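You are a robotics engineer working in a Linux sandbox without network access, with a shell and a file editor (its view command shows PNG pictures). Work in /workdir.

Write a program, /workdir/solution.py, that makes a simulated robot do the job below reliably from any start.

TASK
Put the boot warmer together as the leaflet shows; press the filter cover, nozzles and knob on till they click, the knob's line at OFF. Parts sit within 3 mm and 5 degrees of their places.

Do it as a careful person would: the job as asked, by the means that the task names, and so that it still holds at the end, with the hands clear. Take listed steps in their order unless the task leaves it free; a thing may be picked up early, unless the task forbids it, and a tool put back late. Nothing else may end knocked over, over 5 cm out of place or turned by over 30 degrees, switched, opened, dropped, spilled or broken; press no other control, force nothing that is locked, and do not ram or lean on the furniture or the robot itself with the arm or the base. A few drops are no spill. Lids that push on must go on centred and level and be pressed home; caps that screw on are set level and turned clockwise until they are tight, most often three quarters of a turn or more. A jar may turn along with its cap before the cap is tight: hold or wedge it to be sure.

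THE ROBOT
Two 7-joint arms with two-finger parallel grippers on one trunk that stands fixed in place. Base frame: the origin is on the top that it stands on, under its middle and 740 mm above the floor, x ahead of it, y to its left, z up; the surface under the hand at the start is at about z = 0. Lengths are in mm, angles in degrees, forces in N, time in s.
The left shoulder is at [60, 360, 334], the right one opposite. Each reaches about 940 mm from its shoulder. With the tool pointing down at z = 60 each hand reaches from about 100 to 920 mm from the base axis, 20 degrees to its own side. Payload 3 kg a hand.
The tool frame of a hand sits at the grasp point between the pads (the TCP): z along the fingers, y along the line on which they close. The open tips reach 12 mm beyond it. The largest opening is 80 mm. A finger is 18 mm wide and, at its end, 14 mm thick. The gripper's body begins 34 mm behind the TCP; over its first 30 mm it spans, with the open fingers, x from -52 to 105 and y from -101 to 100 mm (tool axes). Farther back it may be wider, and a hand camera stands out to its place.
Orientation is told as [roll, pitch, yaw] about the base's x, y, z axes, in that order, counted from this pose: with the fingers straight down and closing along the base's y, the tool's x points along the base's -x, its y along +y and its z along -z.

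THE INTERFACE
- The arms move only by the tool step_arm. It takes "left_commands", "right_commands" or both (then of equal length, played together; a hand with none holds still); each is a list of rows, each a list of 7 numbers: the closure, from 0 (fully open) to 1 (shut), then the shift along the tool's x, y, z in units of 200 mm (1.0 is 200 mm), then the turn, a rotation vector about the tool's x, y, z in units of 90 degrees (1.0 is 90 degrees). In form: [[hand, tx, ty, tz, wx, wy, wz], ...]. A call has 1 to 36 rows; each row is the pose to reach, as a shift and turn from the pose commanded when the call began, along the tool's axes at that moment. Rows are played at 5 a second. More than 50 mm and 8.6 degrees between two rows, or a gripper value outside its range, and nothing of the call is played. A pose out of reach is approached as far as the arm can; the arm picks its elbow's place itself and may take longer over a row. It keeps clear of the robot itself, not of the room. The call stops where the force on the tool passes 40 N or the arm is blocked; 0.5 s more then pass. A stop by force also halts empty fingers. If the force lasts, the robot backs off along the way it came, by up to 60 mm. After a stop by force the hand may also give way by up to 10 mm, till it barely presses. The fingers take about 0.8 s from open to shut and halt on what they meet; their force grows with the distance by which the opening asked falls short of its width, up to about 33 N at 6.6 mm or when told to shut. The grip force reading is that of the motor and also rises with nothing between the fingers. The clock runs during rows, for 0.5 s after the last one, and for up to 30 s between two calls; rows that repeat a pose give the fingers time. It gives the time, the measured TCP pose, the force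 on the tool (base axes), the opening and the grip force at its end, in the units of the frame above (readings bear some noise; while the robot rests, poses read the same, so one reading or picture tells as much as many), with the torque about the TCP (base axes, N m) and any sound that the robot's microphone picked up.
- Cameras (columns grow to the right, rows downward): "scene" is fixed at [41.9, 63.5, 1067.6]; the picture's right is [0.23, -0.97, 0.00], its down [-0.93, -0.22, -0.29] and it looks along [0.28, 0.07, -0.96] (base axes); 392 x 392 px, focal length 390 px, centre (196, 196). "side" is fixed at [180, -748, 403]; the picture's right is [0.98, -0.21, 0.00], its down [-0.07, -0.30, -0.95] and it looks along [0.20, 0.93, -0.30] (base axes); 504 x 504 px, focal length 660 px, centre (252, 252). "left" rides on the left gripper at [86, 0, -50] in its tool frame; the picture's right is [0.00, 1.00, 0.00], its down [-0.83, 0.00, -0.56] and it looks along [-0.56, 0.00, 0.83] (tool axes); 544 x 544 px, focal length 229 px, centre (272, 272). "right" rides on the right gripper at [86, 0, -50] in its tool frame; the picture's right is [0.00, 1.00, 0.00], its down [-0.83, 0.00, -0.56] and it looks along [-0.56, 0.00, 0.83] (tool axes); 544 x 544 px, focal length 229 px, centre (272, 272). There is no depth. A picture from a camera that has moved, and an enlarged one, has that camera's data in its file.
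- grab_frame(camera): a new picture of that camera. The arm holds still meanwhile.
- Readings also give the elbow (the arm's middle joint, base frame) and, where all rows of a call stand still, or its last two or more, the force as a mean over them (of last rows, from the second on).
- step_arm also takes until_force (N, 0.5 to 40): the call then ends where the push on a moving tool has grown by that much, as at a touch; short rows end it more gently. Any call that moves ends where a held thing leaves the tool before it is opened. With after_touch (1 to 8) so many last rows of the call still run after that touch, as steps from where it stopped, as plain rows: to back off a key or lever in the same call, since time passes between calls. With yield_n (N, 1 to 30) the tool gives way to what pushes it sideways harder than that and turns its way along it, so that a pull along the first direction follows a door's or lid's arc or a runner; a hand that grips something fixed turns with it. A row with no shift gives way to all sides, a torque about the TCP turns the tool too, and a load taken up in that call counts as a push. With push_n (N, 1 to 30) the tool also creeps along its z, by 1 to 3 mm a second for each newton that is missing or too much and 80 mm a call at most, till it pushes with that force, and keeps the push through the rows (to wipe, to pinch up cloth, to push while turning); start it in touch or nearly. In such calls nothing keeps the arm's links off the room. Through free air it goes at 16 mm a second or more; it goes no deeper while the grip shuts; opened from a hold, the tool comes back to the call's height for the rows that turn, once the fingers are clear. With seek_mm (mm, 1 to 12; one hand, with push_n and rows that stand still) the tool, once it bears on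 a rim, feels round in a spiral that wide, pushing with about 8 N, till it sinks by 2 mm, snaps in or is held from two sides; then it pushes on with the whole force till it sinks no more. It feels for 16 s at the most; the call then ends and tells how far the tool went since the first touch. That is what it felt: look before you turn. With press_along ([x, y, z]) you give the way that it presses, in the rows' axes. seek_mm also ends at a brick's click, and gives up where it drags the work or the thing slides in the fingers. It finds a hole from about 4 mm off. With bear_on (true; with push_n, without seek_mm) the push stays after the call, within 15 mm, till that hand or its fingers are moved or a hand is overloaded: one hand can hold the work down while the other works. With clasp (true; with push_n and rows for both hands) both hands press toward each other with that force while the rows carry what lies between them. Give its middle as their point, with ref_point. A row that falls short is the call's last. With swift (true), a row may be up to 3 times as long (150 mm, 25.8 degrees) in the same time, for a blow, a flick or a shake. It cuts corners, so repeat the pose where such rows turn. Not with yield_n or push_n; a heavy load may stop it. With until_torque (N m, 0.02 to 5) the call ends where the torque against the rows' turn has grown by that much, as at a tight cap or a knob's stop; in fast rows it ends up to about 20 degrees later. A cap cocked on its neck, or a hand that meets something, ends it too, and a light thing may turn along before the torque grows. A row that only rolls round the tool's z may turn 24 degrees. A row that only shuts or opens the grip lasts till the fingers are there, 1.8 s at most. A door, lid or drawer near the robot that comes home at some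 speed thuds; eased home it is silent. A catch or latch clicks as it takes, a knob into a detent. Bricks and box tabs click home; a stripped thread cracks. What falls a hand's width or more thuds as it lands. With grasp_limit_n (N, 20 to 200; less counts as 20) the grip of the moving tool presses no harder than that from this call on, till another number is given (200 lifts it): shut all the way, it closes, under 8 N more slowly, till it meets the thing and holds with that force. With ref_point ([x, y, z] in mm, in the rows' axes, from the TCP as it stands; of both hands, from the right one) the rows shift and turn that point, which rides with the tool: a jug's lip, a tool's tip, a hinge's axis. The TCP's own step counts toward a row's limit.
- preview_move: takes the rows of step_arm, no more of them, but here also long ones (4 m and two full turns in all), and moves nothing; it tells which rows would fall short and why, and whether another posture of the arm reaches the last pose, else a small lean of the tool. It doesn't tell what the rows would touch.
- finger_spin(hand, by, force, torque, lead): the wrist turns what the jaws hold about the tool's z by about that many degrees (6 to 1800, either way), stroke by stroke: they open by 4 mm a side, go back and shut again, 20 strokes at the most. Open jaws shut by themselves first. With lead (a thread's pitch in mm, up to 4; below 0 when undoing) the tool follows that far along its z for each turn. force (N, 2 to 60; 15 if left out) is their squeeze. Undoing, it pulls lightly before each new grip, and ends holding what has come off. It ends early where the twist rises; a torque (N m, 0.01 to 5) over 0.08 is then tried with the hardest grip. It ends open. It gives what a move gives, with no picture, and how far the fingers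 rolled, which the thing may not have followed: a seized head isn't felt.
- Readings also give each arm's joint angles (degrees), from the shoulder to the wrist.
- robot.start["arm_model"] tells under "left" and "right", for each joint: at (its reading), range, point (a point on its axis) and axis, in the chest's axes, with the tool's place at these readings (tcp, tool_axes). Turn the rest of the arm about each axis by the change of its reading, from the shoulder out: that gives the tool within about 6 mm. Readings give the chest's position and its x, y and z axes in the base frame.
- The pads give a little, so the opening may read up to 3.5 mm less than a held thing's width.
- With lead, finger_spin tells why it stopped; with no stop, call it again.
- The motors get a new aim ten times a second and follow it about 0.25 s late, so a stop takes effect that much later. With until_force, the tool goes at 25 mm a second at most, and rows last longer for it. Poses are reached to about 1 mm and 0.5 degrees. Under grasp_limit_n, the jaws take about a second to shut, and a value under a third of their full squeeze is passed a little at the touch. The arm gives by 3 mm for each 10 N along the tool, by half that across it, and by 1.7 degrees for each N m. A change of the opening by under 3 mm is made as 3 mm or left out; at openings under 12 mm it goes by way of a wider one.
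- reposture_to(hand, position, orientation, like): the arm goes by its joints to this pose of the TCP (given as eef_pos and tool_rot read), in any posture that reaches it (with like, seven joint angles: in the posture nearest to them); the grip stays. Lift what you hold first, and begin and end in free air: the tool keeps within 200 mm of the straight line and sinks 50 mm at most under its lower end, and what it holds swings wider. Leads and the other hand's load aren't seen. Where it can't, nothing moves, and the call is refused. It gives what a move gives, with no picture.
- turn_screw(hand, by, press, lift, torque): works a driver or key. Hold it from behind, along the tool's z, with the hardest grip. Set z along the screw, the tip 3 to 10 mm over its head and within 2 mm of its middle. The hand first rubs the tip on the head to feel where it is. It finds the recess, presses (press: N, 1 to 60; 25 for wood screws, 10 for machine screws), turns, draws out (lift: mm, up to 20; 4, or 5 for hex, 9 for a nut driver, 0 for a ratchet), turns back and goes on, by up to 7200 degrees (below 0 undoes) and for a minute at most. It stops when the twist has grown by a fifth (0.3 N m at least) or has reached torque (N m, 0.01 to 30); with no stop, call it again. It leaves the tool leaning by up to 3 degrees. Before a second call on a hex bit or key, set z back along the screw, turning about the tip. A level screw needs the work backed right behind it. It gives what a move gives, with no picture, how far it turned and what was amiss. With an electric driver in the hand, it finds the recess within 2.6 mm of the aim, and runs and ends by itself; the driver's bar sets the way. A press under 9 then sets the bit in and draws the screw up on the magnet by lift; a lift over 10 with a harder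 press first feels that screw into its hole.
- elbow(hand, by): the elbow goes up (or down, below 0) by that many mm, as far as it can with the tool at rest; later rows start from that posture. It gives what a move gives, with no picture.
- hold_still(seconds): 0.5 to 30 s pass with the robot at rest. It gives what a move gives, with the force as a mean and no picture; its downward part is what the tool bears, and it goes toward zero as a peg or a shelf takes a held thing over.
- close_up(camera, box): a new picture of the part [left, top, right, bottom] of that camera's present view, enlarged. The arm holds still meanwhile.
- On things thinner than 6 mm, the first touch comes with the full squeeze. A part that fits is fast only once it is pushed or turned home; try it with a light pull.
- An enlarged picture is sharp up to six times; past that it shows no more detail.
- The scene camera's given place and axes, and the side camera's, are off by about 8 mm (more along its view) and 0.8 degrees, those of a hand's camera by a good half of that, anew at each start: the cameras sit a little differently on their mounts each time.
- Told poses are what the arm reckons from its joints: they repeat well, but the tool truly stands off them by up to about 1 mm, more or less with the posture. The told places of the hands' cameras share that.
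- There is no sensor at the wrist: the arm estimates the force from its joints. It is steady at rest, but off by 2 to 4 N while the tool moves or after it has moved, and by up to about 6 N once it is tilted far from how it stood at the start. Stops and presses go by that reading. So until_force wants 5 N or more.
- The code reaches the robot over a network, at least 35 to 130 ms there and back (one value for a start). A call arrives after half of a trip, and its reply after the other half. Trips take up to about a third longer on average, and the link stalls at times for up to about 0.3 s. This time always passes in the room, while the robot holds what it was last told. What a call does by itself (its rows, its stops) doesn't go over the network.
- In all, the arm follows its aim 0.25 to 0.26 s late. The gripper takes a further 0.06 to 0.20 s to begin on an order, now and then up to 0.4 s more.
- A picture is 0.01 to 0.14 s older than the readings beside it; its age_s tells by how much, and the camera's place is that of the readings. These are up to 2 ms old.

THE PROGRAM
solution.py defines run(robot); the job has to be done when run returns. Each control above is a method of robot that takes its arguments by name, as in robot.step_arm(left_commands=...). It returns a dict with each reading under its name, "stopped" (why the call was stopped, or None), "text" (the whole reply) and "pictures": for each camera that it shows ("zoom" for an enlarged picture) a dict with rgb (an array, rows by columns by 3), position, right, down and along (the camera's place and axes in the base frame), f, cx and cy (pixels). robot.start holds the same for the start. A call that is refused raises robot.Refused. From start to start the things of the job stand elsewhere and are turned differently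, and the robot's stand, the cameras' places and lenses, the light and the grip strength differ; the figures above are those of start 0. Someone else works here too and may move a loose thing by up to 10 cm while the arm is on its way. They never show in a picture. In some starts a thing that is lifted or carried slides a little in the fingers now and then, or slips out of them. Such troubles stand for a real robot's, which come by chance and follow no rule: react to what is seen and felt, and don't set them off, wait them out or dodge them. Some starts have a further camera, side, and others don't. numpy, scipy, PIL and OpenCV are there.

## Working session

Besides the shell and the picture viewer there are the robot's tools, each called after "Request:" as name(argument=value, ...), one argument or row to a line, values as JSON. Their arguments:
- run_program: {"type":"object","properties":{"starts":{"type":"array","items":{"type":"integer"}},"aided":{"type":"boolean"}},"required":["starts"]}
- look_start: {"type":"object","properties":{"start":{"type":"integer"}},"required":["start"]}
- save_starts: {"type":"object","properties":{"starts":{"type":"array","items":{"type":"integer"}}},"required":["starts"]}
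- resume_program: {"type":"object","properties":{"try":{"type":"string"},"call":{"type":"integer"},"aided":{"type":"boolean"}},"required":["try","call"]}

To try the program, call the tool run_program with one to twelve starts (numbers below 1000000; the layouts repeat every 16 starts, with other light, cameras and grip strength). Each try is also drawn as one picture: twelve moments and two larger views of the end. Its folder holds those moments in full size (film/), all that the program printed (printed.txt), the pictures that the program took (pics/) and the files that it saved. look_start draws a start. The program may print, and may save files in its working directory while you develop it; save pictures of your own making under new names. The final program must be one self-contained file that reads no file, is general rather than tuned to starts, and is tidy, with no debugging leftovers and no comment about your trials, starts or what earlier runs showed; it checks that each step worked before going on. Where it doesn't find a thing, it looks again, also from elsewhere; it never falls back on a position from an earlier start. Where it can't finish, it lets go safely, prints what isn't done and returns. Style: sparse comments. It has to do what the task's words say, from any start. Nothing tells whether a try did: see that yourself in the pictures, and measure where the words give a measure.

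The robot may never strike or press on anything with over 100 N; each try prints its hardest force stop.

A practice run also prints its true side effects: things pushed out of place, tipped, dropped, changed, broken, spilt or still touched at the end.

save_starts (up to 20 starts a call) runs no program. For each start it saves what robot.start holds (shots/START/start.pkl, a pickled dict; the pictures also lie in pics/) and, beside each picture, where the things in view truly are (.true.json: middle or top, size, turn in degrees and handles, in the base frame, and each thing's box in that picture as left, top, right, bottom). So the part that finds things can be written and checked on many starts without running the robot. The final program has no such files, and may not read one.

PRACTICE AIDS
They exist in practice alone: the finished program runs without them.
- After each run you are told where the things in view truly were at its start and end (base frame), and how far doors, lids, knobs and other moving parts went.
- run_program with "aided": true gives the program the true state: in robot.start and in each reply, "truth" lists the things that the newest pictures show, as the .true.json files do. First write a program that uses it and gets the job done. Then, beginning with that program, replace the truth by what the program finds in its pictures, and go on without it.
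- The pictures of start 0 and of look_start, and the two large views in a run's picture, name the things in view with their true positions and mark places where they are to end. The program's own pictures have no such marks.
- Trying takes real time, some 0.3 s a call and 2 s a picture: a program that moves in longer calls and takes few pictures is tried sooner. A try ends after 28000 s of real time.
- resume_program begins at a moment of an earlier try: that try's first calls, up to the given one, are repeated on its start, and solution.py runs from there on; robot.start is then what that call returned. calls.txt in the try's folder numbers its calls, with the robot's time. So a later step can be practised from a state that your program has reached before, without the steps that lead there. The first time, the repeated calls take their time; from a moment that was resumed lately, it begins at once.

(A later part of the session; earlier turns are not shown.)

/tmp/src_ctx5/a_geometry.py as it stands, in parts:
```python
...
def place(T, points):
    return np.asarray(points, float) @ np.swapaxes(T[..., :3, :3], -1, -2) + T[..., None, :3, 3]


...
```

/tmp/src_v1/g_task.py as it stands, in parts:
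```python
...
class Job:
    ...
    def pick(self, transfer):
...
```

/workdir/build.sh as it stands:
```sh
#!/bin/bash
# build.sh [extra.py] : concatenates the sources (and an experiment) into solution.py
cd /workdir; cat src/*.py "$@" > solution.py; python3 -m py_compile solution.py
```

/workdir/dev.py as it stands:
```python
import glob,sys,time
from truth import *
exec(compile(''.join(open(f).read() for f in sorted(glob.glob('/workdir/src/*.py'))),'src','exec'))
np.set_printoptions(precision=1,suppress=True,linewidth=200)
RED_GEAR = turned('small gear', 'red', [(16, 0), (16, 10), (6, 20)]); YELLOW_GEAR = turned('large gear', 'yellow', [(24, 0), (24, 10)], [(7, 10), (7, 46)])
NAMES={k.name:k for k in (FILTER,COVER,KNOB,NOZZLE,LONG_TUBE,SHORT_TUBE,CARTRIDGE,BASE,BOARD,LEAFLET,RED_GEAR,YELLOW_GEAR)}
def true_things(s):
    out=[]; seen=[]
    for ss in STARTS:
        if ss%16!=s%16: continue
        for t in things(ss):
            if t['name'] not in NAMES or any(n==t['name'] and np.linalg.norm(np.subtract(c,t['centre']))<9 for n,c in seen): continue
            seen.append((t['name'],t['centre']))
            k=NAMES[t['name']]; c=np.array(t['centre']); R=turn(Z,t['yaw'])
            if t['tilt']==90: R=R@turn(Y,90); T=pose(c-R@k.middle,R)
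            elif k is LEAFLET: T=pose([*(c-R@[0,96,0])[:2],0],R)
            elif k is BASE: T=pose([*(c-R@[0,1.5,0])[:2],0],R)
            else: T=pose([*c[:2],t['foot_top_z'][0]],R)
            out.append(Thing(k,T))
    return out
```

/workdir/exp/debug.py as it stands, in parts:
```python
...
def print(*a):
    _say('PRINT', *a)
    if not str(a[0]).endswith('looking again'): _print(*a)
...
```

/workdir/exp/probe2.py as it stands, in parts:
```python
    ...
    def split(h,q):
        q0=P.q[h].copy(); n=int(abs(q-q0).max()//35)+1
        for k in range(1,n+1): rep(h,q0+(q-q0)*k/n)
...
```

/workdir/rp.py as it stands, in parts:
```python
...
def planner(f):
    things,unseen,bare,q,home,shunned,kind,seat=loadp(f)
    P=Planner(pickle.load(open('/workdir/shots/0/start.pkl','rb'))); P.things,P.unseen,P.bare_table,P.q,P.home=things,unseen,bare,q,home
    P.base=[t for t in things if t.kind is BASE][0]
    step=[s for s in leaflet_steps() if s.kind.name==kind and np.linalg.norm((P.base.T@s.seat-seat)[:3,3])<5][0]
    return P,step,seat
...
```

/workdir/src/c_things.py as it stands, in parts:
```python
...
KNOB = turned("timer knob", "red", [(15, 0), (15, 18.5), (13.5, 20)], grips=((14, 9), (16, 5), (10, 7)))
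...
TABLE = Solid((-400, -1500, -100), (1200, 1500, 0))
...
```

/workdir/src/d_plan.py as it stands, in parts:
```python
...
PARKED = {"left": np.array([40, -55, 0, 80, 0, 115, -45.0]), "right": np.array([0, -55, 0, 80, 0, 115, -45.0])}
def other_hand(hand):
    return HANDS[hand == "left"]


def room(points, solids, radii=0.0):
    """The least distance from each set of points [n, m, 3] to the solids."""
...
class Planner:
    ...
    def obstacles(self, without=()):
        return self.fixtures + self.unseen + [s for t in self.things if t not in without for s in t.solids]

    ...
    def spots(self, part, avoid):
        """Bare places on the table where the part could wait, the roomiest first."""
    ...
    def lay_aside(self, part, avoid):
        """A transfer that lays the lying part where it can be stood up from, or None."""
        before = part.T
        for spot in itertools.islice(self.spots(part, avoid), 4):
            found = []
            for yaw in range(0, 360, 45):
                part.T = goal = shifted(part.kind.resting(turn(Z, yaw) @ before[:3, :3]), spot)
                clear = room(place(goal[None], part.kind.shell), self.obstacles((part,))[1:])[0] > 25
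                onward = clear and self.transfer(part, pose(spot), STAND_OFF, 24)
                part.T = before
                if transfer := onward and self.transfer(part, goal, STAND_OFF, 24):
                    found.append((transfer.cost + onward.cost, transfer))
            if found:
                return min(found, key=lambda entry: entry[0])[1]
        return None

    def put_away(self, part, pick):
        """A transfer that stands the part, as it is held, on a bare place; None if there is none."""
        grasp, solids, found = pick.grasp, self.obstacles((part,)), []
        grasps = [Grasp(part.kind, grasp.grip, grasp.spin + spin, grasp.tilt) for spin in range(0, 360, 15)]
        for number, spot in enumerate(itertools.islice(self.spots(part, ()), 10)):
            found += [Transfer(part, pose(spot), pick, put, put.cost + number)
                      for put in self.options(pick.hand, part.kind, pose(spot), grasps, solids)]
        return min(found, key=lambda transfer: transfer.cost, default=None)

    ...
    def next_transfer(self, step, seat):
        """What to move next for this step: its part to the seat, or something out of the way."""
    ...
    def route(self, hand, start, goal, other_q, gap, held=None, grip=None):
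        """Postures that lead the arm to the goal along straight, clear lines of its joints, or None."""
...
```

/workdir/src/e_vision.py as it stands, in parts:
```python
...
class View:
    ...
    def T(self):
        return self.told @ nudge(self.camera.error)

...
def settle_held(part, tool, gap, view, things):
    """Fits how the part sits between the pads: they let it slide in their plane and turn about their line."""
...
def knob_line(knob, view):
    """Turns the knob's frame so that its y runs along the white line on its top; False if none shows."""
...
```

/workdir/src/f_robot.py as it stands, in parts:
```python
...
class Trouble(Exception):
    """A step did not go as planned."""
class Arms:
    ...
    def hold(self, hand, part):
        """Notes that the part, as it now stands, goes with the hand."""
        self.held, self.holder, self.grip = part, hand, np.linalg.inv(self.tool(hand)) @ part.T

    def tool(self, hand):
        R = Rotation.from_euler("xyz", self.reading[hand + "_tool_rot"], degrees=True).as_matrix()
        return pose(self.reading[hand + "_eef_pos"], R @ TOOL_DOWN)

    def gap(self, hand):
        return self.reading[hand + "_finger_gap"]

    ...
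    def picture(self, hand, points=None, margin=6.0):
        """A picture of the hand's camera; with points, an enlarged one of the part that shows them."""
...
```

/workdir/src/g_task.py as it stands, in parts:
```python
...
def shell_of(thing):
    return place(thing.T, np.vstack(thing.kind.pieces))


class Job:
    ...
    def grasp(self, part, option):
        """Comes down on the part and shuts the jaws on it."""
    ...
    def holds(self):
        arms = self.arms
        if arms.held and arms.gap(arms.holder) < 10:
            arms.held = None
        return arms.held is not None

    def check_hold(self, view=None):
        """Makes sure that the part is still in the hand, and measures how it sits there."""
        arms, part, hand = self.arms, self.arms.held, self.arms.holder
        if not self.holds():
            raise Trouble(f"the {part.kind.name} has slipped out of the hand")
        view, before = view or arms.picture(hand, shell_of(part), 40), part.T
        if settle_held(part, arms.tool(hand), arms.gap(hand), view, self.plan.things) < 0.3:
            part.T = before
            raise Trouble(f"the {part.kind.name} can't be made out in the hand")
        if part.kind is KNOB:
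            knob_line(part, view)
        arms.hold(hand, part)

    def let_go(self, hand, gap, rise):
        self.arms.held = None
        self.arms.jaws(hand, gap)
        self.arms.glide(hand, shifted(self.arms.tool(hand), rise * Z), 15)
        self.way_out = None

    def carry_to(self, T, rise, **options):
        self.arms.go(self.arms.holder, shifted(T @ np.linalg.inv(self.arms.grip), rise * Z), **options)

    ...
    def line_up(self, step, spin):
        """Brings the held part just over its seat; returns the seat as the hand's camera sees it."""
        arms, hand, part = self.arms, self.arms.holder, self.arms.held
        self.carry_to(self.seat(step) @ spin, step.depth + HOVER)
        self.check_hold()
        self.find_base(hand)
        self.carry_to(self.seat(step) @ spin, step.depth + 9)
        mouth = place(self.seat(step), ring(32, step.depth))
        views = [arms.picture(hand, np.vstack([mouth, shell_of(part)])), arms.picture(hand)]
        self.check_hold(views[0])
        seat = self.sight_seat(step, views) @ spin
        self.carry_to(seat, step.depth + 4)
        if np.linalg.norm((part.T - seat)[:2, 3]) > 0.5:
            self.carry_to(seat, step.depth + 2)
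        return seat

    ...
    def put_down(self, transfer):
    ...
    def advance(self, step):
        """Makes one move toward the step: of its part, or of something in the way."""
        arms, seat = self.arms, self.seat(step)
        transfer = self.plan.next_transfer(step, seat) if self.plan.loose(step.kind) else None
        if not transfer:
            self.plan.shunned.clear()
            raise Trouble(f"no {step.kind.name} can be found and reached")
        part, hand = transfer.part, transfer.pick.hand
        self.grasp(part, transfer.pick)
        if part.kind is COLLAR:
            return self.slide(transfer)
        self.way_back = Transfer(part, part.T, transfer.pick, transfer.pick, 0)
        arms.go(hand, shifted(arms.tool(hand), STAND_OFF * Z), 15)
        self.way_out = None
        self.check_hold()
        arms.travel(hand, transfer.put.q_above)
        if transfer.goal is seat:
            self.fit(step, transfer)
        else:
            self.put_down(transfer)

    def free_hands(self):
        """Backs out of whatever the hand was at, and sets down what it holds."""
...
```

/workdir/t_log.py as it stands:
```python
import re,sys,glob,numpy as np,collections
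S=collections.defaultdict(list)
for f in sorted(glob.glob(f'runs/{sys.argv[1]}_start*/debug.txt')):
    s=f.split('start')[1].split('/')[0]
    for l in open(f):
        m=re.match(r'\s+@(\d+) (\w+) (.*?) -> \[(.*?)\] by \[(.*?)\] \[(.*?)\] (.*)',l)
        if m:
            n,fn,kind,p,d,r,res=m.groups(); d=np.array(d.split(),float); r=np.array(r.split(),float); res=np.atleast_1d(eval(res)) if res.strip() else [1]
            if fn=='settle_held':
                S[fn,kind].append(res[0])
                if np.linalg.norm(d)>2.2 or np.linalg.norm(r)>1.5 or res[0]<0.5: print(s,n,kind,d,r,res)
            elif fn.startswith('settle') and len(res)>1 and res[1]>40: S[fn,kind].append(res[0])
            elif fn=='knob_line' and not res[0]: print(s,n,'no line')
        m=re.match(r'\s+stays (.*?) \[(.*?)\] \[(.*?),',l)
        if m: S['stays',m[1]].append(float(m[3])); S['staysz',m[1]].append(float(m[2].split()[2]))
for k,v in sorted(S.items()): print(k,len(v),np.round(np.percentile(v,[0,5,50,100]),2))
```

```bash
cd /workdir && cat > ed.py <<'E'
def sub(p,old,new):
    s=open(p).read(); assert s.count(old)==1,(p,s.count(old),old[:60]); open(p,'w').write(s.replace(old,new))
def between(p,a,b,new):
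    s=open(p).read(); i=s.index(a); j=s.index(b,i); open(p,'w').write(s[:i]+new+s[j:])
A,B,C,P,V,R,G,D=[f'/workdir/src/{n}.py' for n in 'a_geometry b_arm c_things d_plan e_vision f_robot g_task'.split()]+['/workdir/exp/debug.py']
E
python3 - <<'E'
from ed import *
between(G,'    def check_hold(','    def let_go(','''    def sight_hold(self, view=None):
        """Measures how the part sits in the hand; False if it can't be made out."""
        arms, part, hand = self.arms, self.arms.held, self.arms.holder
        view, before = view or arms.picture(hand, shell_of(part), 40), part.T
        if settle_held(part, arms.tool(hand), arms.gap(hand), view, self.plan.things) < 0.3:
            part.T = before
            return False
        if part.kind is KNOB:
            knob_line(part, view)
        arms.hold(hand, part)
        return True

    def check_hold(self, view=None):
        name = self.arms.held.kind.name if self.arms.held else "part"
        if not self.holds():
            raise Trouble(f"the {name} has slipped out of the hand")
        if not self.sight_hold(view):
            raise Trouble(f"the {name} can't be made out in the hand")

''')
sub(G,'''        self.check_hold()
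        self.carry_to(goal, 10, stride=15)
''','''        self.carry_to(goal, 20, stride=15)
''')
sub(G,'''        else:
            self.put_down(transfer)
''','''        else:
            self.check_hold()
            self.put_down(transfer)
''')
sub(G,'''            self.put_down(transfer)
            self.plan.shunned.pop()
''','''            self.sight_hold()
            self.put_down(transfer)
            self.plan.shunned.pop()
''')
sub(P,'''        before = part.T
        for spot in itertools.islice(self.spots(part, avoid), 4):''','''        before, solids = part.T, [solid for solid in self.obstacles((part,)) if solid is not TABLE]
        for spot in itertools.islice(self.spots(part, avoid), 4):''')
sub(P,'''                clear = room(place(goal[None], part.kind.shell), self.obstacles((part,))[1:])[0] > 25
''','''                clear = room(place(goal[None], part.kind.shell), solids)[0] > 25
''')
E
grep -n "NONE\|^== \|STOCK" runs/029_start25/debug.txt | cut -c1-330 | tail -12
```

```text
216:== #317 short tube short tube [155.8 591.4  50. ] FIT left tilt 30 z 84 cost 7 2 s
239:== #345 short tube NONE 16 s
245:STOCK #411 base(394,309,43) leaf(594,339,132) boar(372,578,8) nozz(415,-23,21) nozz(457,98,21) nozz(530,66,21) nozz(366,86,21) shor~(225,540,16)
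246:== #411 short tube NONE 16 s
252:STOCK #476 base(394,309,43) leaf(594,339,132) boar(372,578,8) nozz(415,-23,21) nozz(458,98,21) nozz(530,66,21) nozz(366,86,21) shor~(225,540,16)
253:== #476 short tube NONE 16 s
259:STOCK #541 base(394,309,43) leaf(594,339,132) boar(372,578,8) nozz(415,-23,21) nozz(530,66,21) nozz(366,86,21) nozz(457,98,21) shor~(225,540,16)
260:== #541 short tube NONE 11 s
266:STOCK #606 base(394,309,43) leaf(594,339,132) boar(372,578,8) nozz(415,-23,21) nozz(366,86,21) nozz(458,98,21) nozz(530,66,21) shor~(225,540,16)
267:== #606 short tube NONE 12 s
273:STOCK #672 base(394,309,43) leaf(594,339,132) boar(372,578,8) nozz(415,-23,21) nozz(457,98,21) nozz(366,86,21) nozz(530,66,21) shor~(225,540,16)
274:== #672 short tube NONE 12 s
```

```bash
cd /workdir && export OMP_NUM_THREADS=1; cat > /tmp/l.py <<'E'
import sys; sys.path.insert(0,'/workdir')
from rp import *
P,step,seat=planner(sys.argv[1])
for n in range(3):
    t0=time.time(); t=P.next_transfer(step,seat)
    if not t: print('NONE'); break
    print(t.part.kind.name,t.part.middle,t.part.T[:3,2],'->',t.goal[:3,3],t.goal[:3,2],t.pick.hand,t.pick.grasp.tilt,t.pick.grasp.grip,round(t.cost),round(time.time()-t0))
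    h=t.pick.hand
    print(' route',bool(P.route(h,PARKED[h],t.pick.q_above,PARKED[other_hand(h)],t.pick.grasp.gap)),bool(P.route(h,t.pick.q_above,t.put.q_above,PARKED[other_hand(h)],t.pick.grasp.width,t.part,np.linalg.inv(t.pick.grasp.T))))
    t0=time.time(); a=P.put_away(t.part,t.pick); print(' put_away',a and (a.goal[:3,3],round(a.cost)),round(time.time()-t0,1))
    if t.goal is seat: break
    t.part.T=t.goal@t.spin
E
python3 /tmp/l.py runs/029_start25/p345.pkl
```

```text
short tube [224.9 540.6  16. ] [-1.  0. -0.] -> [230. 599.  16.] [-1.  0. -0.] left 120 (50.0, 9) 20 70
 route True True
 put_away None 0.0
short tube [180. 600.  16.] [-1.  0. -0.] -> [180. 660.   0.] [0. 0. 1.] left -45 (81, 9) 21 7
 route True True
 put_away (array([180., 660.,   0.]), 4) 0.8
short tube [180. 660.  50.] [0. 0. 1.] -> [412.8 167.6  62. ] [0. 0. 1.] left 15 (81, 9) 4 1
 route True True
 put_away (array([120., 660.,   0.]), 3) 0.9
```

```bash
cd /workdir && ./build.sh exp/debug.py
```

```text
(no output)
```

Request:
run_program(
  starts=[3,4,25,26,27,28,29,30],
)

```text
start 3: the program ran to its end; ended at 751 s after 559 calls; force stops 0; side effects: none; picture: runs/033_start3/film.png
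truly, at the start (base frame, mm): warmer base middle [328.0, 132.0, 43.0], turned -91.0 degrees; long tube middle [181.0, 377.0, 80.0], turned 56.0 degrees; long tube middle [254.0, 335.0, 80.0], turned -124.0 degrees; short tube middle [342.0, 489.0, 50.0], turned 127.0 degrees; short tube middle [132.0, 211.0, 50.0], turned 145.0 degrees; charcoal cartridge middle [164.0, 452.0, 21.0], turned 43.0 degrees; charcoal cartridge middle [456.0, 255.0, 21.0], turned -136.0 degrees; air filter middle [157.0, 114.0, 12.0], turned -87.0 degrees; nozzle middle [363.0, -141.0, 21.0], turned -65.0 degrees; nozzle middle [217.0, -211.0, 21.0], turned -65.0 degrees; nozzle middle [476.0, -140.0, 21.0], turned 162.0 degrees; nozzle middle [375.0, -246.0, 21.0], turned -169.0 degrees; filter cover middle [164.0, -28.0, 14.0], turned 155.0 degrees; timer knob middle [290.0, -90.0, 10.0], turned 82.0 degrees; peg board middle [378.0, 380.0, 18.0], turned -90.0 degrees; leaflet middle [617.0, 115.0, 133.0], turned -90.0 degrees
truly, at the end (base frame, mm): warmer base middle [328.0, 131.0, 43.0], turned -90.0 degrees; long tube middle [368.0, 176.0, 142.0], turned 11.0 degrees; long tube middle [368.0, 265.0, 142.0], turned -124.0 degrees; short tube middle [368.0, 86.0, 112.0], turned 22.0 degrees; short tube middle [368.0, -5.0, 112.0], turned 100.0 degrees; charcoal cartridge middle [286.0, 59.0, 83.0], turned -90.0 degrees; charcoal cartridge middle [287.0, 202.0, 83.0], turned 89.0 degrees; air filter middle [286.0, 130.0, 74.0], turned -63.0 degrees; nozzle middle [368.0, 86.0, 169.0], turned -65.0 degrees; nozzle middle [368.0, 176.0, 229.0], turned -20.0 degrees; nozzle middle [368.0, -5.0, 169.0], turned 177.0 degrees; nozzle middle [368.0, 266.0, 229.0], turned -139.0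 degrees; filter cover middle [286.0, 131.0, 76.0], turned 169.0 degrees; timer knob middle [286.0, -1.0, 73.0], turned -89.0 degrees

start 4: the program ran to its end; ended at 727 s after 499 calls; force stops 0; side effects: none; picture: runs/033_start4/film.png
truly, at the start (base frame, mm): warmer base middle [371.0, 233.0, 43.0], turned -91.0 degrees; long tube middle [167.0, 440.0, 80.0], turned 10.0 degrees; long tube middle [352.0, 582.0, 80.0], turned 124.0 degrees; short tube middle [244.0, 377.0, 50.0], turned -100.0 degrees; short tube middle [240.0, 439.0, 50.0], turned -67.0 degrees; charcoal cartridge middle [530.0, 552.0, 21.0], turned -110.0 degrees; charcoal cartridge middle [254.0, 516.0, 21.0], turned -158.0 degrees; air filter middle [183.0, 247.0, 12.0], turned 27.0 degrees; nozzle middle [324.0, 0.0, 21.0], turned 81.0 degrees; nozzle middle [297.0, -110.0, 21.0], turned 78.0 degrees; nozzle middle [407.0, 5.0, 21.0], turned 36.0 degrees; nozzle middle [496.0, -109.0, 21.0], turned -96.0 degrees; filter cover middle [167.0, 159.0, 14.0], turned 17.0 degrees; timer knob middle [150.0, 65.0, 10.0], turned 161.0 degrees; leaflet middle [584.0, 273.0, 133.0], turned -87.0 degrees
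truly, at the end (base frame, mm): warmer base middle [371.0, 233.0, 43.0], turned -91.0 degrees; long tube middle [412.0, 278.0, 142.0], turned -95.0 degrees; long tube middle [414.0, 368.0, 142.0], turned 108.0 degrees; short tube middle [411.0, 187.0, 112.0], turned -101.0 degrees; short tube middle [410.0, 98.0, 112.0], turned -53.0 degrees; charcoal cartridge middle [330.0, 306.0, 83.0], turned 89.0 degrees; charcoal cartridge middle [328.0, 162.0, 83.0], turned 89.0 degrees; air filter middle [330.0, 233.0, 74.0], turned 14.0 degrees; nozzle middle [412.0, 278.0, 229.0], turned 81.0 degrees; nozzle middle [411.0, 187.0, 169.0], turned 92.0 degrees; nozzle middle [414.0, 368.0, 229.0], turned -9.0 degrees; nozzle middle [410.0, 98.0, 169.0], turned -52.0 degrees; filter cover middle [330.0, 234.0, 76.0], turned 16.0 degrees; timer knob middle [328.0, 102.0, 73.0], turned -90.0 degrees

start 25: the program ran to its end; ended at 823 s after 548 calls; force stops 0; side effects: none; picture: runs/033_start25/film.png
truly, at the start (base frame, mm): warmer base middle [360.0, 315.0, 43.0], turned -90.0 degrees; long tube middle [475.0, 510.0, 80.0], turned -103.0 degrees; long tube middle [188.0, 483.0, 80.0], turned 74.0 degrees; short tube middle [156.0, 591.0, 50.0], turned 18.0 degrees; short tube middle [225.0, 541.0, 16.0], turned 89.0 degrees; charcoal cartridge middle [597.0, 628.0, 21.0], turned 167.0 degrees; charcoal cartridge middle [489.0, 675.0, 21.0], turned -24.0 degrees; air filter middle [217.0, 393.0, 12.0], turned -170.0 degrees; nozzle middle [367.0, 86.0, 21.0], turned -14.0 degrees; nozzle middle [416.0, -23.0, 21.0], turned -176.0 degrees; nozzle middle [459.0, 98.0, 21.0], turned -124.0 degrees; nozzle middle [531.0, 66.0, 21.0],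 turned -168.0 degrees; filter cover middle [184.0, 258.0, 14.0], turned -123.0 degrees; timer knob middle [157.0, 140.0, 10.0], turned -108.0 degrees; leaflet middle [619.0, 339.0, 133.0], turned -89.0 degrees; small gear middle [358.0, -123.0, 10.0], turned -79.0 degrees
truly, at the end (base frame, mm): warmer base middle [393.0, 309.0, 43.0], turned -100.0 degrees; long tube middle [456.0, 435.0, 142.0], turned -113.0 degrees; long tube middle [440.0, 346.0, 142.0], turned 7.0 degrees; short tube middle [425.0, 257.0, 112.0], turned -82.0 degrees; short tube middle [410.0, 168.0, 112.0], turned 123.0 degrees; charcoal cartridge middle [340.0, 245.0, 83.0], turned 81.0 degrees; charcoal cartridge middle [364.0, 386.0, 83.0], turned 80.0 degrees; air filter middle [352.0, 315.0, 74.0], turned -160.0 degrees; nozzle middle [440.0, 346.0, 229.0], turned -24.0 degrees; nozzle middle [410.0, 168.0, 169.0], turned 174.0 degrees; nozzle middle [456.0, 435.0, 229.0], turned -14.0 degrees; nozzle middle [425.0, 257.0, 169.0], turned -133.0 degrees; filter cover middle [352.0, 316.0, 76.0], turned -177.0 degrees; timer knob middle [330.0, 186.0, 73.0], turned -99.0 degrees

start 26: the program ran to its end; ended at 1177 s after 771 calls; force stops 0; side effects: none; picture: runs/033_start26/film.png
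truly, at the start (base frame, mm): warmer base middle [359.0, 315.0, 43.0], turned -90.0 degrees; long tube middle [125.0, 469.0, 80.0], turned 172.0 degrees; long tube middle [162.0, 541.0, 80.0], turned -1.0 degrees; short tube middle [478.0, 373.0, 50.0], turned -28.0 degrees; short tube middle [206.0, 617.0, 50.0], turned 170.0 degrees; charcoal cartridge middle [181.0, 478.0, 21.0], turned -155.0 degrees; charcoal cartridge middle [120.0, 228.0, 21.0], turned 101.0 degrees; air filter middle [207.0, 335.0, 12.0], turned -46.0 degrees; nozzle middle [382.0, 83.0, 21.0], turned 113.0 degrees; nozzle middle [350.0, -22.0, 21.0], turned -51.0 degrees; nozzle middle [455.0, 89.0, 21.0], turned 85.0 degrees; nozzle middle [471.0, 16.0, 21.0], turned -153.0 degrees; filter cover middle [214.0, 171.0, 14.0], turned -130.0 degrees; timer knob middle [186.0, 72.0, 10.0], turned 157.0 degrees; leaflet middle [620.0, 325.0, 133.0], turned -89.0 degrees; small gear middle [358.0, -123.0, 10.0], turned -79.0 degrees
truly, at the end (base frame, mm): warmer base middle [417.0, 305.0, 43.0], turned -86.0 degrees; long tube middle [447.0, 443.0, 142.0], turned -13.0 degrees; long tube middle [454.0, 354.0, 142.0], turned -141.0 degrees; short tube middle [461.0, 264.0, 112.0], turned 6.0 degrees; short tube middle [467.0, 174.0, 112.0], turned 103.0 degrees; charcoal cartridge middle [381.0, 230.0, 83.0], turned 94.0 degrees; charcoal cartridge middle [371.0, 374.0, 83.0], turned -86.0 degrees; air filter middle [376.0, 303.0, 74.0], turned -64.0 degrees; nozzle middle [454.0, 354.0, 229.0], turned 162.0 degrees; nozzle middle [467.0, 174.0, 169.0], turned -2.0 degrees; nozzle middle [447.0, 443.0, 229.0], turned -152.0 degrees; nozzle middle [461.0, 264.0, 169.0], turned -148.0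 degrees; filter cover middle [375.0, 302.0, 76.0], turned -157.0 degrees; timer knob middle [385.0, 171.0, 73.0], turned -89.0 degrees

start 27: the program ran to its end; ended at 798 s after 570 calls; force stops 1, the hardest at 40 N; side effects: none; picture: runs/033_start27/film.png
truly, at the start (base frame, mm): warmer base middle [352.0, 211.0, 43.0], turned -93.0 degrees; long tube middle [329.0, 491.0, 96.0], turned 27.0 degrees; long tube middle [485.0, 182.0, 80.0], turned -80.0 degrees; short tube middle [480.0, 502.0, 50.0], turned -105.0 degrees; short tube middle [485.0, 380.0, 50.0], turned 43.0 degrees; charcoal cartridge middle [268.0, 474.0, 21.0], turned -135.0 degrees; charcoal cartridge middle [96.0, 193.0, 21.0], turned 119.0 degrees; air filter middle [208.0, 295.0, 12.0], turned -62.0 degrees; nozzle middle [303.0, -55.0, 21.0], turned -62.0 degrees; nozzle middle [285.0, -163.0, 21.0], turned 87.0 degrees; nozzle middle [431.0, -51.0, 21.0], turned -125.0 degrees; nozzle middle [429.0, -187.0, 21.0], turned -124.0 degrees; filter cover middle [168.0, 108.0, 14.0], turned 46.0 degrees; timer knob middle [212.0, -104.0, 10.0], turned -107.0 degrees; leaflet middle [617.0, 215.0, 133.0], turned -90.0 degrees; peg board middle [378.0, 480.0, 18.0], turned -90.0 degrees
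truly, at the end (base frame, mm): warmer base middle [393.0, 203.0, 43.0], turned -103.0 degrees; long tube middle [442.0, 238.0, 142.0], turned -148.0 degrees; long tube middle [463.0, 325.0, 142.0], turned -66.0 degrees; short tube middle [422.0, 150.0, 112.0], turned -103.0 degrees; short tube middle [401.0, 63.0, 112.0], turned -31.0 degrees; charcoal cartridge middle [336.0, 143.0, 83.0], turned 77.0 degrees; charcoal cartridge middle [369.0, 283.0, 83.0], turned 77.0 degrees; air filter middle [351.0, 213.0, 74.0], turned -101.0 degrees; nozzle middle [463.0, 325.0, 229.0], turned 11.0 degrees; nozzle middle [401.0, 63.0, 169.0], turned 133.0 degrees; nozzle middle [442.0, 238.0, 229.0], turned -139.0 degrees; nozzle middle [422.0, 150.0, 169.0], turned -92.0 degrees; filter cover middle [352.0, 213.0, 76.0], turned 17.0 degrees; timer knob middle [322.0, 85.0, 73.0], turned -103.0 degrees

start 28: the program ran to its end; ended at 697 s after 499 calls; force stops 0; side effects: none; picture: runs/033_start28/film.png
truly, at the start (base frame, mm): warmer base middle [339.0, 54.0, 43.0], turned -84.0 degrees; long tube middle [387.0, 348.0, 96.0], turned 105.0 degrees; long tube middle [202.0, 351.0, 80.0], turned 75.0 degrees; short tube middle [445.0, 388.0, 50.0], turned 114.0 degrees; short tube middle [75.0, 208.0, 50.0], turned -45.0 degrees; charcoal cartridge middle [294.0, 430.0, 21.0], turned 2.0 degrees; charcoal cartridge middle [128.0, 180.0, 21.0], turned 102.0 degrees; air filter middle [107.0, 95.0, 12.0], turned 28.0 degrees; nozzle middle [201.0, -237.0, 21.0], turned 37.0 degrees; nozzle middle [279.0, -254.0, 21.0], turned -66.0 degrees; nozzle middle [365.0, -198.0, 21.0], turned -68.0 degrees; nozzle middle [458.0, -184.0, 21.0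], turned -150.0 degrees; filter cover middle [150.0, -20.0, 14.0], turned 121.0 degrees; timer knob middle [133.0, -137.0, 10.0], turned -151.0 degrees; leaflet middle [559.0, 128.0, 133.0], turned -87.0 degrees; peg board middle [334.0, 341.0, 18.0], turned -91.0 degrees
truly, at the end (base frame, mm): warmer base middle [338.0, 54.0, 43.0], turned -84.0 degrees; long tube middle [365.0, 193.0, 142.0], turned 111.0 degrees; long tube middle [374.0, 103.0, 142.0], turned 66.0 degrees; short tube middle [383.0, 14.0, 112.0], turned 74.0 degrees; short tube middle [393.0, -76.0, 112.0], turned -38.0 degrees; charcoal cartridge middle [305.0, -22.0, 83.0], turned 96.0 degrees; charcoal cartridge middle [290.0, 121.0, 83.0], turned 96.0 degrees; air filter middle [297.0, 50.0, 74.0], turned 96.0 degrees; nozzle middle [383.0, 14.0, 169.0], turned 117.0 degrees; nozzle middle [393.0, -76.0, 169.0], turned -45.0 degrees; nozzle middle [365.0, 193.0, 229.0], turned -78.0 degrees; nozzle middle [374.0, 103.0, 229.0], turned -174.0 degrees; filter cover middle [297.0, 50.0, 76.0], turned 112.0 degrees; timer knob middle [311.0, -81.0, 73.0], turned -85.0 degrees

start 29: the program ran to its end; ended at 1097 s after 741 calls; force stops 0; side effects: none; picture: runs/033_start29/film.png
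truly, at the start (base frame, mm): warmer base middle [360.0, 115.0, 43.0], turned -90.0 degrees; long tube middle [192.0, 251.0, 80.0], turned 106.0 degrees; long tube middle [456.0, 414.0, 80.0], turned 145.0 degrees; short tube middle [245.0, 295.0, 16.0], turned 118.0 degrees; short tube middle [353.0, 478.0, 50.0], turned 97.0 degrees; charcoal cartridge middle [468.0, 317.0, 21.0], turned 82.0 degrees; charcoal cartridge middle [203.0, 347.0, 21.0], turned 152.0 degrees; air filter middle [218.0, 106.0, 12.0], turned 35.0 degrees; nozzle middle [221.0, -81.0, 21.0], turned 36.0 degrees; nozzle middle [283.0, -217.0, 21.0], turned 26.0 degrees; nozzle middle [409.0, -110.0, 21.0], turned -58.0 degrees; nozzle middle [375.0, -191.0, 21.0], turned -116.0 degrees; filter cover middle [181.0, -5.0, 14.0], turned -89.0 degrees; timer knob middle [139.0, -78.0, 10.0], turned -66.0 degrees; leaflet middle [620.0, 114.0, 133.0], turned -89.0 degrees; peg board middle [375.0, 359.0, 18.0], turned -89.0 degrees
truly, at the end (base frame, mm): warmer base middle [389.0, 93.0, 43.0], turned -99.0 degrees; long tube middle [436.0, 131.0, 142.0], turned 166.0 degrees; long tube middle [450.0, 220.0, 142.0], turned 121.0 degrees; short tube middle [408.0, -47.0, 112.0], turned -37.0 degrees; short tube middle [422.0, 42.0, 112.0], turned 28.0 degrees; charcoal cartridge middle [360.0, 170.0, 83.0], turned 81.0 degrees; charcoal cartridge middle [337.0, 29.0, 83.0], turned -99.0 degrees; air filter middle [347.0, 100.0, 74.0], turned 18.0 degrees; nozzle middle [422.0, 42.0, 169.0], turned 87.0 degrees; nozzle middle [408.0, -47.0, 169.0], turned 46.0 degrees; nozzle middle [450.0, 220.0, 229.0], turned 38.0 degrees; nozzle middle [436.0, 131.0, 229.0], turned -96.0 degrees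; filter cover middle [348.0, 100.0, 76.0], turned -67.0 degrees; timer knob middle [327.0, -31.0, 73.0], turned -97.0 degrees

start 30: the program ran to its end; ended at 729 s after 518 calls; force stops 0; side effects: none; picture: runs/033_start30/film.png
truly, at the start (base frame, mm): warmer base middle [399.0, 107.0, 43.0], turned -93.0 degrees; long tube middle [233.0, 411.0, 80.0], turned -46.0 degrees; long tube middle [467.0, 470.0, 80.0], turned -120.0 degrees; short tube middle [178.0, 289.0, 50.0], turned 5.0 degrees; short tube middle [291.0, 488.0, 50.0], turned -83.0 degrees; charcoal cartridge middle [193.0, 97.0, 21.0], turned -3.0 degrees; charcoal cartridge middle [481.0, 346.0, 21.0], turned -160.0 degrees; air filter middle [189.0, 171.0, 12.0], turned 164.0 degrees; nozzle middle [194.0, -77.0, 21.0], turned -54.0 degrees; nozzle middle [290.0, -224.0, 21.0], turned -42.0 degrees; nozzle middle [467.0, -128.0, 21.0], turned 142.0 degrees; nozzle middle [551.0, -203.0, 21.0], turned 112.0 degrees; filter cover middle [178.0, 27.0, 14.0], turned -179.0 degrees; timer knob middle [324.0, -150.0, 10.0], turned 177.0 degrees; leaflet middle [617.0, 115.0, 133.0], turned -90.0 degrees; peg board middle [378.0, 380.0, 18.0], turned -90.0 degrees
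truly, at the end (base frame, mm): warmer base middle [399.0, 107.0, 43.0], turned -93.0 degrees; long tube middle [442.0, 150.0, 142.0], turned -134.0 degrees; long tube middle [446.0, 240.0, 142.0], turned -153.0 degrees; short tube middle [434.0, -30.0, 112.0], turned 28.0 degrees; short tube middle [438.0, 60.0, 112.0], turned -145.0 degrees; charcoal cartridge middle [361.0, 180.0, 83.0], turned -92.0 degrees; charcoal cartridge middle [354.0, 36.0, 83.0], turned 87.0 degrees; air filter middle [358.0, 109.0, 74.0], turned 139.0 degrees; nozzle middle [442.0, 150.0, 229.0], turned 18.0 degrees; nozzle middle [438.0, 60.0, 169.0], turned -15.0 degrees; nozzle middle [446.0, 240.0, 229.0], turned -145.0 degrees; nozzle middle [434.0, -30.0, 169.0], turned 138.0 degrees; filter cover middle [358.0, 109.0, 76.0], turned 178.0 degrees; timer knob middle [352.0, -23.0, 73.0], turned -93.0 degrees
```

```bash
cd /workdir; ls runs/033_start26 | grep -v "^v[0-9]\|^p[0-9]" ; grep -H "TROUBLE\|LINE\|STOP" runs/033_*/debug.txt | grep -v "sank and bears" | sed 's/runs.033_start//; s/.debug.txt//' | cut -c1-200; echo; grep -c "seek_mm" runs/033_*/debug.txt; python3 t_log.py 033
```

```text
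calls.txt
debug.txt
film
film.png
pics
printed.txt
solution.py
stock061.pkl
stock169.pkl
stock515.pkl
25:    LINE 0.6
26:  #110 t169.0 step l {'until_force': 25} [456.5 346.2  79.1] F [ 4.5 -2.2 -0.6] gap 4.5 1.0 STOP stopped in row 3 (left hand): the held thing left the tool; the commanded pose is now the measured o
26:TROUBLE #115 the base is not where it was
26:    LINE 2.6
26:TROUBLE #449 the left hand did not arrive: it fell short
27:  #117 t184.4 step r {'push_n': 10, 'seek_mm': 3} [350.2 211.2  90. ] F [-1.5 -1.7  0.8] gap 23.7 18.6 STOP stopped in row 9 (right hand): the force on the tool passed its limit at 40 N (the readin
27:TROUBLE #229 the nozzle seems to have been moved
27:    LINE 0.1
28:    LINE 0.4
28:TROUBLE #276 reposture_to was refused: it found no way there; nothing moved
29:  #111 t167.2 step l  [180.7  -6.3  76.6] F [-0.5 -0.7 -0.5] gap 39.6 0.1 STOP stopped in row 6 (left hand): the held thing left the tool; the commanded pose is now the measured one  
29:TROUBLE #111 the left hand did not arrive: stopped in row 6 (left hand): the held thing left the tool; the commanded pose is now the measured one
29:TROUBLE #180 the filter cover seems to have been moved
29:    LINE 1.7
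29:  #463 t699.8 step r  [162.6  78.4 198.8] F [ 0.   1.2 -1.1] gap 5.8 0.0 STOP stopped in row 6 (right hand): the held thing left the tool; the commanded pose is now the measured one  
29:TROUBLE #463 the right hand did not arrive: stopped in row 6 (right hand): the held thing left the tool; the commanded pose is now the measured one
3:TROUBLE #233 the knob's line is not at OFF
3:    LINE 11.7
3:    LINE 0.9
30:    LINE 0.4
30:  #245 t328.8 step r  [233.1 412.1 199.3] F [ 0.8 -0.2  0.3] gap 0.0 20.9 STOP stopped in row 5 (right hand): the held thing left the tool; the commanded pose is now the measured one  
30:TROUBLE #245 the right hand did not arrive: stopped in row 5 (right hand): the held thing left the tool; the commanded pose is now the measured one
4:    LINE 0.0

runs/033_start25/debug.txt:3
runs/033_start26/debug.txt:2
runs/033_start27/debug.txt:3
runs/033_start28/debug.txt:1
runs/033_start29/debug.txt:3
runs/033_start3/debug.txt:1
runs/033_start30/debug.txt:0
runs/033_start4/debug.txt:1
25 215 charcoal cartridge [ 0.5 -0.1 -2.3] [-0.  -0.1 -0. ] [1.]
25 304 long tube [ 9.7 -4.6 -0.5] [-1.6 -3.5 -0. ] [0.74]
25 439 nozzle [-0.3  1.2  0.5] [ 2.7 -1.6 -0. ] [0.87]
25 468 nozzle [-0.4  0.2 -0.2] [-0.8  3.1  0. ] [0.84]
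25 494 nozzle [-0.7 -1.2  0.4] [-3.3  0.9  0. ] [0.87]
26 413 no line
26 443 long tube [ 0.1 -0.8  1.2] [ 0.1 -0.1  0. ] [0.47]
26 447 long tube [ 0.   0.4 -2.7] [5.1 1.8 0.1] [0.48]
26 453 long tube [ 2.9  2.8 -0.5] [ 0.4 -0.4  0. ] [0.4]
26 757 nozzle [ 0.1 -0.4 -2.9] [ 0.  -0.1  0. ] [0.9]
27 215 charcoal cartridge [-1.  -0.2 -2.9] [-1.1  0.2 -0. ] [0.85]
27 545 nozzle [-2.3  0.2 -7.8] [-0.  1. -0.] [0.88]
29 559 short tube [-0.3 -1.3  1.9] [ 0.  -0.1  0. ] [0.84]
3 398 short tube [-1.4 -0.2  1.8] [ 0.1 -0.  -0. ] [0.93]
3 482 nozzle [-0.6 -0.1  0.1] [-2.4  1.4  0. ] [0.87]
4 143 charcoal cartridge [-0.9  0.5 -2.2] [ 0.1 -0.   0. ] [0.97]
4 225 no line
4 246 no line
4 477 nozzle [-0.3 -1.7 -0. ] [-3.6  0.   0. ] [0.72]
('settle', 'air filter') 16 [1. 1. 1. 1.]
('settle', 'charcoal cartridge') 49 [0.59 0.68 0.81 0.98]
('settle', 'filter cover') 23 [0.09 0.79 0.99 1.  ]
('settle', 'long tube') 86 [0.37 0.54 0.77 1.  ]
('settle', 'nozzle') 104 [0.05 0.79 0.93 1.  ]
('settle', 'short tube') 100 [0.55 0.67 0.87 1.  ]
('settle', 'timer knob') 36 [0.56 0.56 0.93 1.  ]
('settle', 'warmer base') 8 [0.19 0.2  0.26 0.34]
('settle_base', 'warmer base') 233 [0.15 0.56 0.72 0.98]
('settle_held', 'air filter') 32 [0.92 0.96 1.   1.  ]
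('settle_held', 'charcoal cartridge') 66 [0.85 0.94 1.   1.  ]
('settle_held', 'filter cover') 24 [0.87 0.87 1.   1.  ]
('settle_held', 'long tube') 82 [0.4  0.71 0.86 0.98]
('settle_held', 'nozzle') 99 [0.72 0.84 0.92 1.  ]
('settle_held', 'short tube') 74 [0.66 0.72 0.88 1.  ]
('settle_held', 'timer knob') 36 [0.95 0.99 1.   1.  ]
('stays', 'air filter') 8 [0.89 0.91 1.   1.  ]
('stays', 'charcoal cartridge') 16 [0.94 0.96 0.98 1.  ]
('stays', 'long tube') 16 [0.65 0.66 0.84 0.94]
('stays', 'short tube') 16 [0.79 0.86 0.99 1.  ]
('stays', 'timer knob') 9 [0.93 0.93 1.   1.  ]
('staysz', 'air filter') 8 [-0.3  -0.19  0.2   0.7 ]
('staysz', 'charcoal cartridge') 16 [-2.   -1.92 -0.45  1.2 ]
('staysz', 'long tube') 16 [-6.2  -4.92 -0.8   0.2 ]
('staysz', 'short tube') 16 [-0.9  -0.52  0.6   1.4 ]
('staysz', 'timer knob') 9 [0.2  0.24 0.8  1.5 ]
```

```bash
cd /workdir && show(){ grep -n "" runs/033_start$1/debug.txt | awk -v p="$2" -v b=$3 -v a=$4 '{L[NR]=$0} index($0,p)&&!f{f=NR} END{for(i=f-b;i<=f+a;i++)print L[i]}' | cut -c1-${5:-175}; echo; }; show 29 "TROUBLE #111" 6 8 ; show 29 "TROUBLE #180" 3 4 260; show 29 "TROUBLE #463" 8 9 200; show 30 "TROUBLE #245" 7 7 220; show 26 "TROUBLE #115" 12 4 
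```

```text
46:    @106 settle filter cover -> [180.9  -6.4   0. ] by [1.8 0.9 0. ] [0. 0. 0.] [0.99, 70.0]
47:    @107 settle filter cover -> [180.4  -6.1   0. ] by [1.3 1.2 0. ] [0. 0. 0.] [1.0, 70.0]
48:  #108 t161.1 step l  [180.4  -6.   65.6] F [ 0.3 -0.5  1.4] gap 73.0 0.1   
49:  #109 t163.7 step l {'until_force': 10} [180.8  -5.6  21.2] F [-0.2 -0.6  1.8] gap 73.0 0.1   
50:  #110 t165.7 step l {'grasp_limit_n': 200} [180.8  -5.6  21.3] F [-0.3 -0.4  1.9] gap 57.7 34.4   
51:  #111 t167.2 step l  [180.7  -6.3  76.6] F [-0.5 -0.7 -0.5] gap 39.6 0.1 STOP stopped in row 6 (left hand): the held thing left the tool; the commanded pose is now the mea
52:TROUBLE #111 the left hand did not arrive: stopped in row 6 (left hand): the held thing left the tool; the commanded pose is now the measured one
53:PRINT the left hand did not arrive: stopped in row 6 (left hand): the held thing left the tool; the commanded pose is now the measured one; looking again
54:  #112 t168.6 step l  [180.6  -5.9 131.9] F [0.6 0.3 0.4] gap 0.0 26.6   
55:    @163 settle timer knob -> [138.9 -80.2   0. ] by [ 0.6 -0.1  0. ] [0. 0. 0.] [0.56, 70.0]
56:    @163 knob_line timer knob -> [138.9 -80.2   0. ] by [0. 0. 0.] [  0.    0.  -66.1] 1.0
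57:  confirm timer knob [138.9 -80.2  10. ] 1.63 True
58:    @171 settle short tube -> [200.2 269.6  16. ] by [ 0.1 -0.   0. ] [ 0. -0.  0.] [0.73, 186.0]
59:    @171 ring_end_down short tube -> [288.4 316.8  16. ] by [88.2 47.2  0. ] [   0.    0. -180.] 
60:  confirm short tube [244.3 293.2  16. ] 1.46 True

66:    @180 settle nozzle -> [221.3 -82.7   0. ] by [1.5 0.2 0. ] [0. 0. 0.] [1.0, 87.0]
67:    @180 settle timer knob -> [138.7 -78.9   0. ] by [-0.3  1.4  0. ] [0. 0. 0.] [0.94, 70.0]
68:    @180 settle filter cover -> [170.7 -21.2   0. ] by [0.2 0.5 0. ] [0. 0. 0.] [0.09, 70.0]
69:TROUBLE #180 the filter cover seems to have been moved
70:PRINT the filter cover seems to have been moved; looking again
71:    @232 settle timer knob -> [139.  -80.1   0. ] by [0.9 0.4 0. ] [0. 0. 0.] [0.56, 70.0]
72:    @232 knob_line timer knob -> [139.  -80.1   0. ] by [0. 0. 0.] [  0.   0. -66.] 1.0
73:  confirm timer knob [139.  -80.1  10. ] 1.66 True

275:  #457 t692.7 step r  [161.4  79.8 198.8] F [ 1.1  0.3 -0.3] gap 46.3 0.2   
276:    @458 settle_base warmer base -> [388.6  93.    0. ] by [0.2 0.4 0. ] [0.  0.  0.5] [0.66, 149.0]
277:    @458 settle long tube -> [161.6  78.5   0. ] by [ 1.1 -0.9  0. ] [0. 0. 0.] [0.67, 265.0]
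278:    @459 settle long tube -> [161.2  78.4   0. ] by [ 0.7 -1.1  0. ] [0. 0. 0.] [0.92, 272.0]
279:  #460 t694.3 step r  [161.9  78.4 189.4] F [0.2 1.5 1.7] gap 46.3 0.0   
280:  #461 t696.9 step r {'until_force': 10} [162.   78.5 143.7] F [-0.4  1.4  0.7] gap 46.3 0.1   
281:  #462 t698.3 step r {'grasp_limit_n': 200} [162.   78.5 143.6] F [-0.3  1.6  0.9] gap 31.2 33.7   
282:  #463 t699.8 step r  [162.6  78.4 198.8] F [ 0.   1.2 -1.1] gap 5.8 0.0 STOP stopped in row 6 (right hand): the held thing left the tool; the commanded pose is now the measured one  
283:TROUBLE #463 the right hand did not arrive: stopped in row 6 (right hand): the held thing left the tool; the commanded pose is now the measured one
284:PRINT the right hand did not arrive: stopped in row 6 (right hand): the held thing left the tool; the commanded pose is now the measured one; looking again
285:  #464 t701.3 step r  [162.9  78.1 254.2] F [ 0.7  0.8 -0.7] gap 0.0 24.9   
286:    @522 settle short tube -> [200.1 269.4  16. ] by [0.3 0.  0. ] [ 0.  -0.   0.1] [0.73, 186.0]
287:    @522 ring_end_down short tube -> [288.3 316.7  16. ] by [88.1 47.3  0. ] [   0.    0. -180.] 
288:  confirm short tube [244.2 293.1  16. ] 1.52 True
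289:STOCK #522 base(387,92,43) leaf(595,112,132) boar(375,357,8) nozz(409,-111,21) nozz(374,-192,21) nozz(220,-83,21) nozz(283,-219,21) long(160,79,80) shor~(244,293,16) shor(352,478,50)
290:== #522 long tube long tube [160.4  79.2  80. ] FIT left tilt 15 z 144 cost 4 1 s
291:  #523 t787.3 step l  [308.3 293.6 302.9] F [ 1.1 -2.   0.8] gap 46.1 0.0   
292:  #526 t791.9 step l  [160.4  79.  198.7] F [2.3 0.1 0.8] gap 46.1 0.0   

176:    @240 settle short tube -> [177.9 289.1   0. ] by [ 0.2 -0.7  0. ] [0. 0. 0.] [0.82, 280.0]
177:    @240 settle short tube -> [291.3 489.4   0. ] by [-0.1  0.1  0. ] [0. 0. 0.] [0.73, 277.0]
178:    @241 settle long tube -> [233.  411.8   0. ] by [ 0.3 -0.2  0. ] [0. 0. 0.] [0.95, 278.0]
179:  #242 t323.2 step r  [232.9 410.6 188.2] F [-0.6  0.5  0.9] gap 46.4 0.0   
180:  #243 t325.8 step r {'until_force': 10} [233.6 412.5 143.9] F [0.6 0.3 2.2] gap 46.4 0.1   
181:  #244 t327.4 step r {'grasp_limit_n': 200} [233.7 412.5 144. ] F [0.7 0.1 2.2] gap 31.3 29.2   
182:  #245 t328.8 step r  [233.1 412.1 199.3] F [ 0.8 -0.2  0.3] gap 0.0 20.9 STOP stopped in row 5 (right hand): the held thing left the tool; the commanded pose is now the measured one  
183:TROUBLE #245 the right hand did not arrive: stopped in row 5 (right hand): the held thing left the tool; the commanded pose is now the measured one
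184:PRINT the right hand did not arrive: stopped in row 5 (right hand): the held thing left the tool; the commanded pose is now the measured one; looking again
185:  #246 t330.2 step r  [233.3 412.1 199.2] F [ 0.8 -0.2  0.6] gap 13.9 0.0   
186:  #247 t331.6 step r  [232.5 411.8 253.7] F [-0.3  0.7  0.6] gap 13.9 0.2   
187:STOCK #304 base(398,107,43) leaf(593,116,132) boar(379,381,8) nozz(551,-203,21) nozz(194,-76,21) nozz(291,-223,21) nozz(467,-127,21) long(232,411,80) shor(178,290,50) shor(291,490,50)
188:== #304 long tube long tube [232.4 411.   80. ] FIT right tilt -15 z 144 cost 8 2 s
189:  #305 t420.1 step r  [319.1 -32.5 338.9] F [-0.7  0.9  0.8] gap 46.0 0.1   
190:  #313 t432.2 step r  [232.6 410.1 198.7] F [0.9 0.6 0.6] gap 46.0 0.1   

32:  #104 t157.6 step l {'until_force': 10} [400.8 359.8  75.9] F [ 0.5  1.8 -0.1] gap 56.3 0.1   
33:  #105 t159.5 step l {'grasp_limit_n': 20} [400.8 359.9  75.9] F [ 1.   1.1 -0.2] gap 41.9 16.4   
34:  #106 t161.3 step l {'until_force': 25} [409.3 358.9  75. ] F [ 6.   4.7 -1.4] gap 41.9 21.3 touch  
35:  #107 t162.5 step l {'until_force': 25} [411.6 357.6  75.2] F [ 4.2 -0.8 -2.5] gap 41.9 21.6 touch  
36:  #108 t166.3 step l {'until_force': 25} [446.9 346.8  74.9] F [-6.8  3.2 -1.2] gap 41.3 17.7   
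37:  #109 t167.7 step l {'until_force': 25} [457.7 345.5  78.6] F [ 8.8  2.7 -2.9] gap 33.0 18.8   
38:  #110 t169.0 step l {'until_force': 25} [456.5 346.2  79.1] F [ 4.5 -2.2 -0.6] gap 4.5 1.0 STOP stopped in row 3 (left hand): the held thing left the tool; the commanded p
39:  #111 t170.4 step l {'until_force': 25} [456.4 347.   78.6] F [12.8  1.9  4.7] gap 0.0 31.9   
40:  #112 t171.8 step l {'until_force': 25} [452.3 347.1  76.6] F [13.9  2.1  4.9] gap 0.0 32.6   
41:  #113 t174.0 step l  [452.3 347.1  76.5] F [2.  0.9 1.3] gap 55.4 0.2   
42:  #114 t175.4 step l  [447.4 346.3 128.1] F [ 0.9  2.9 -2.5] gap 55.4 0.0   
43:    @115 settle_base warmer base -> [402.8 313.9   0. ] by [1.3 2.5 0. ] [0.  0.  1.6] [0.15, 555.0]
44:TROUBLE #115 the base is not where it was
45:PRINT the base is not where it was; looking again
46:    @178 settle timer knob -> [186.   72.2   0. ] by [-0.2  0.9  0. ] [0. 0. 0.] [0.79, 70.0]
47:    @178 knob_line timer knob -> [186.   72.2   0. ] by [0. 0. 0.] [  0.    0.  156.9] 1.0
48:  confirm timer knob [186.   72.2  10. ] 1.74 True
```

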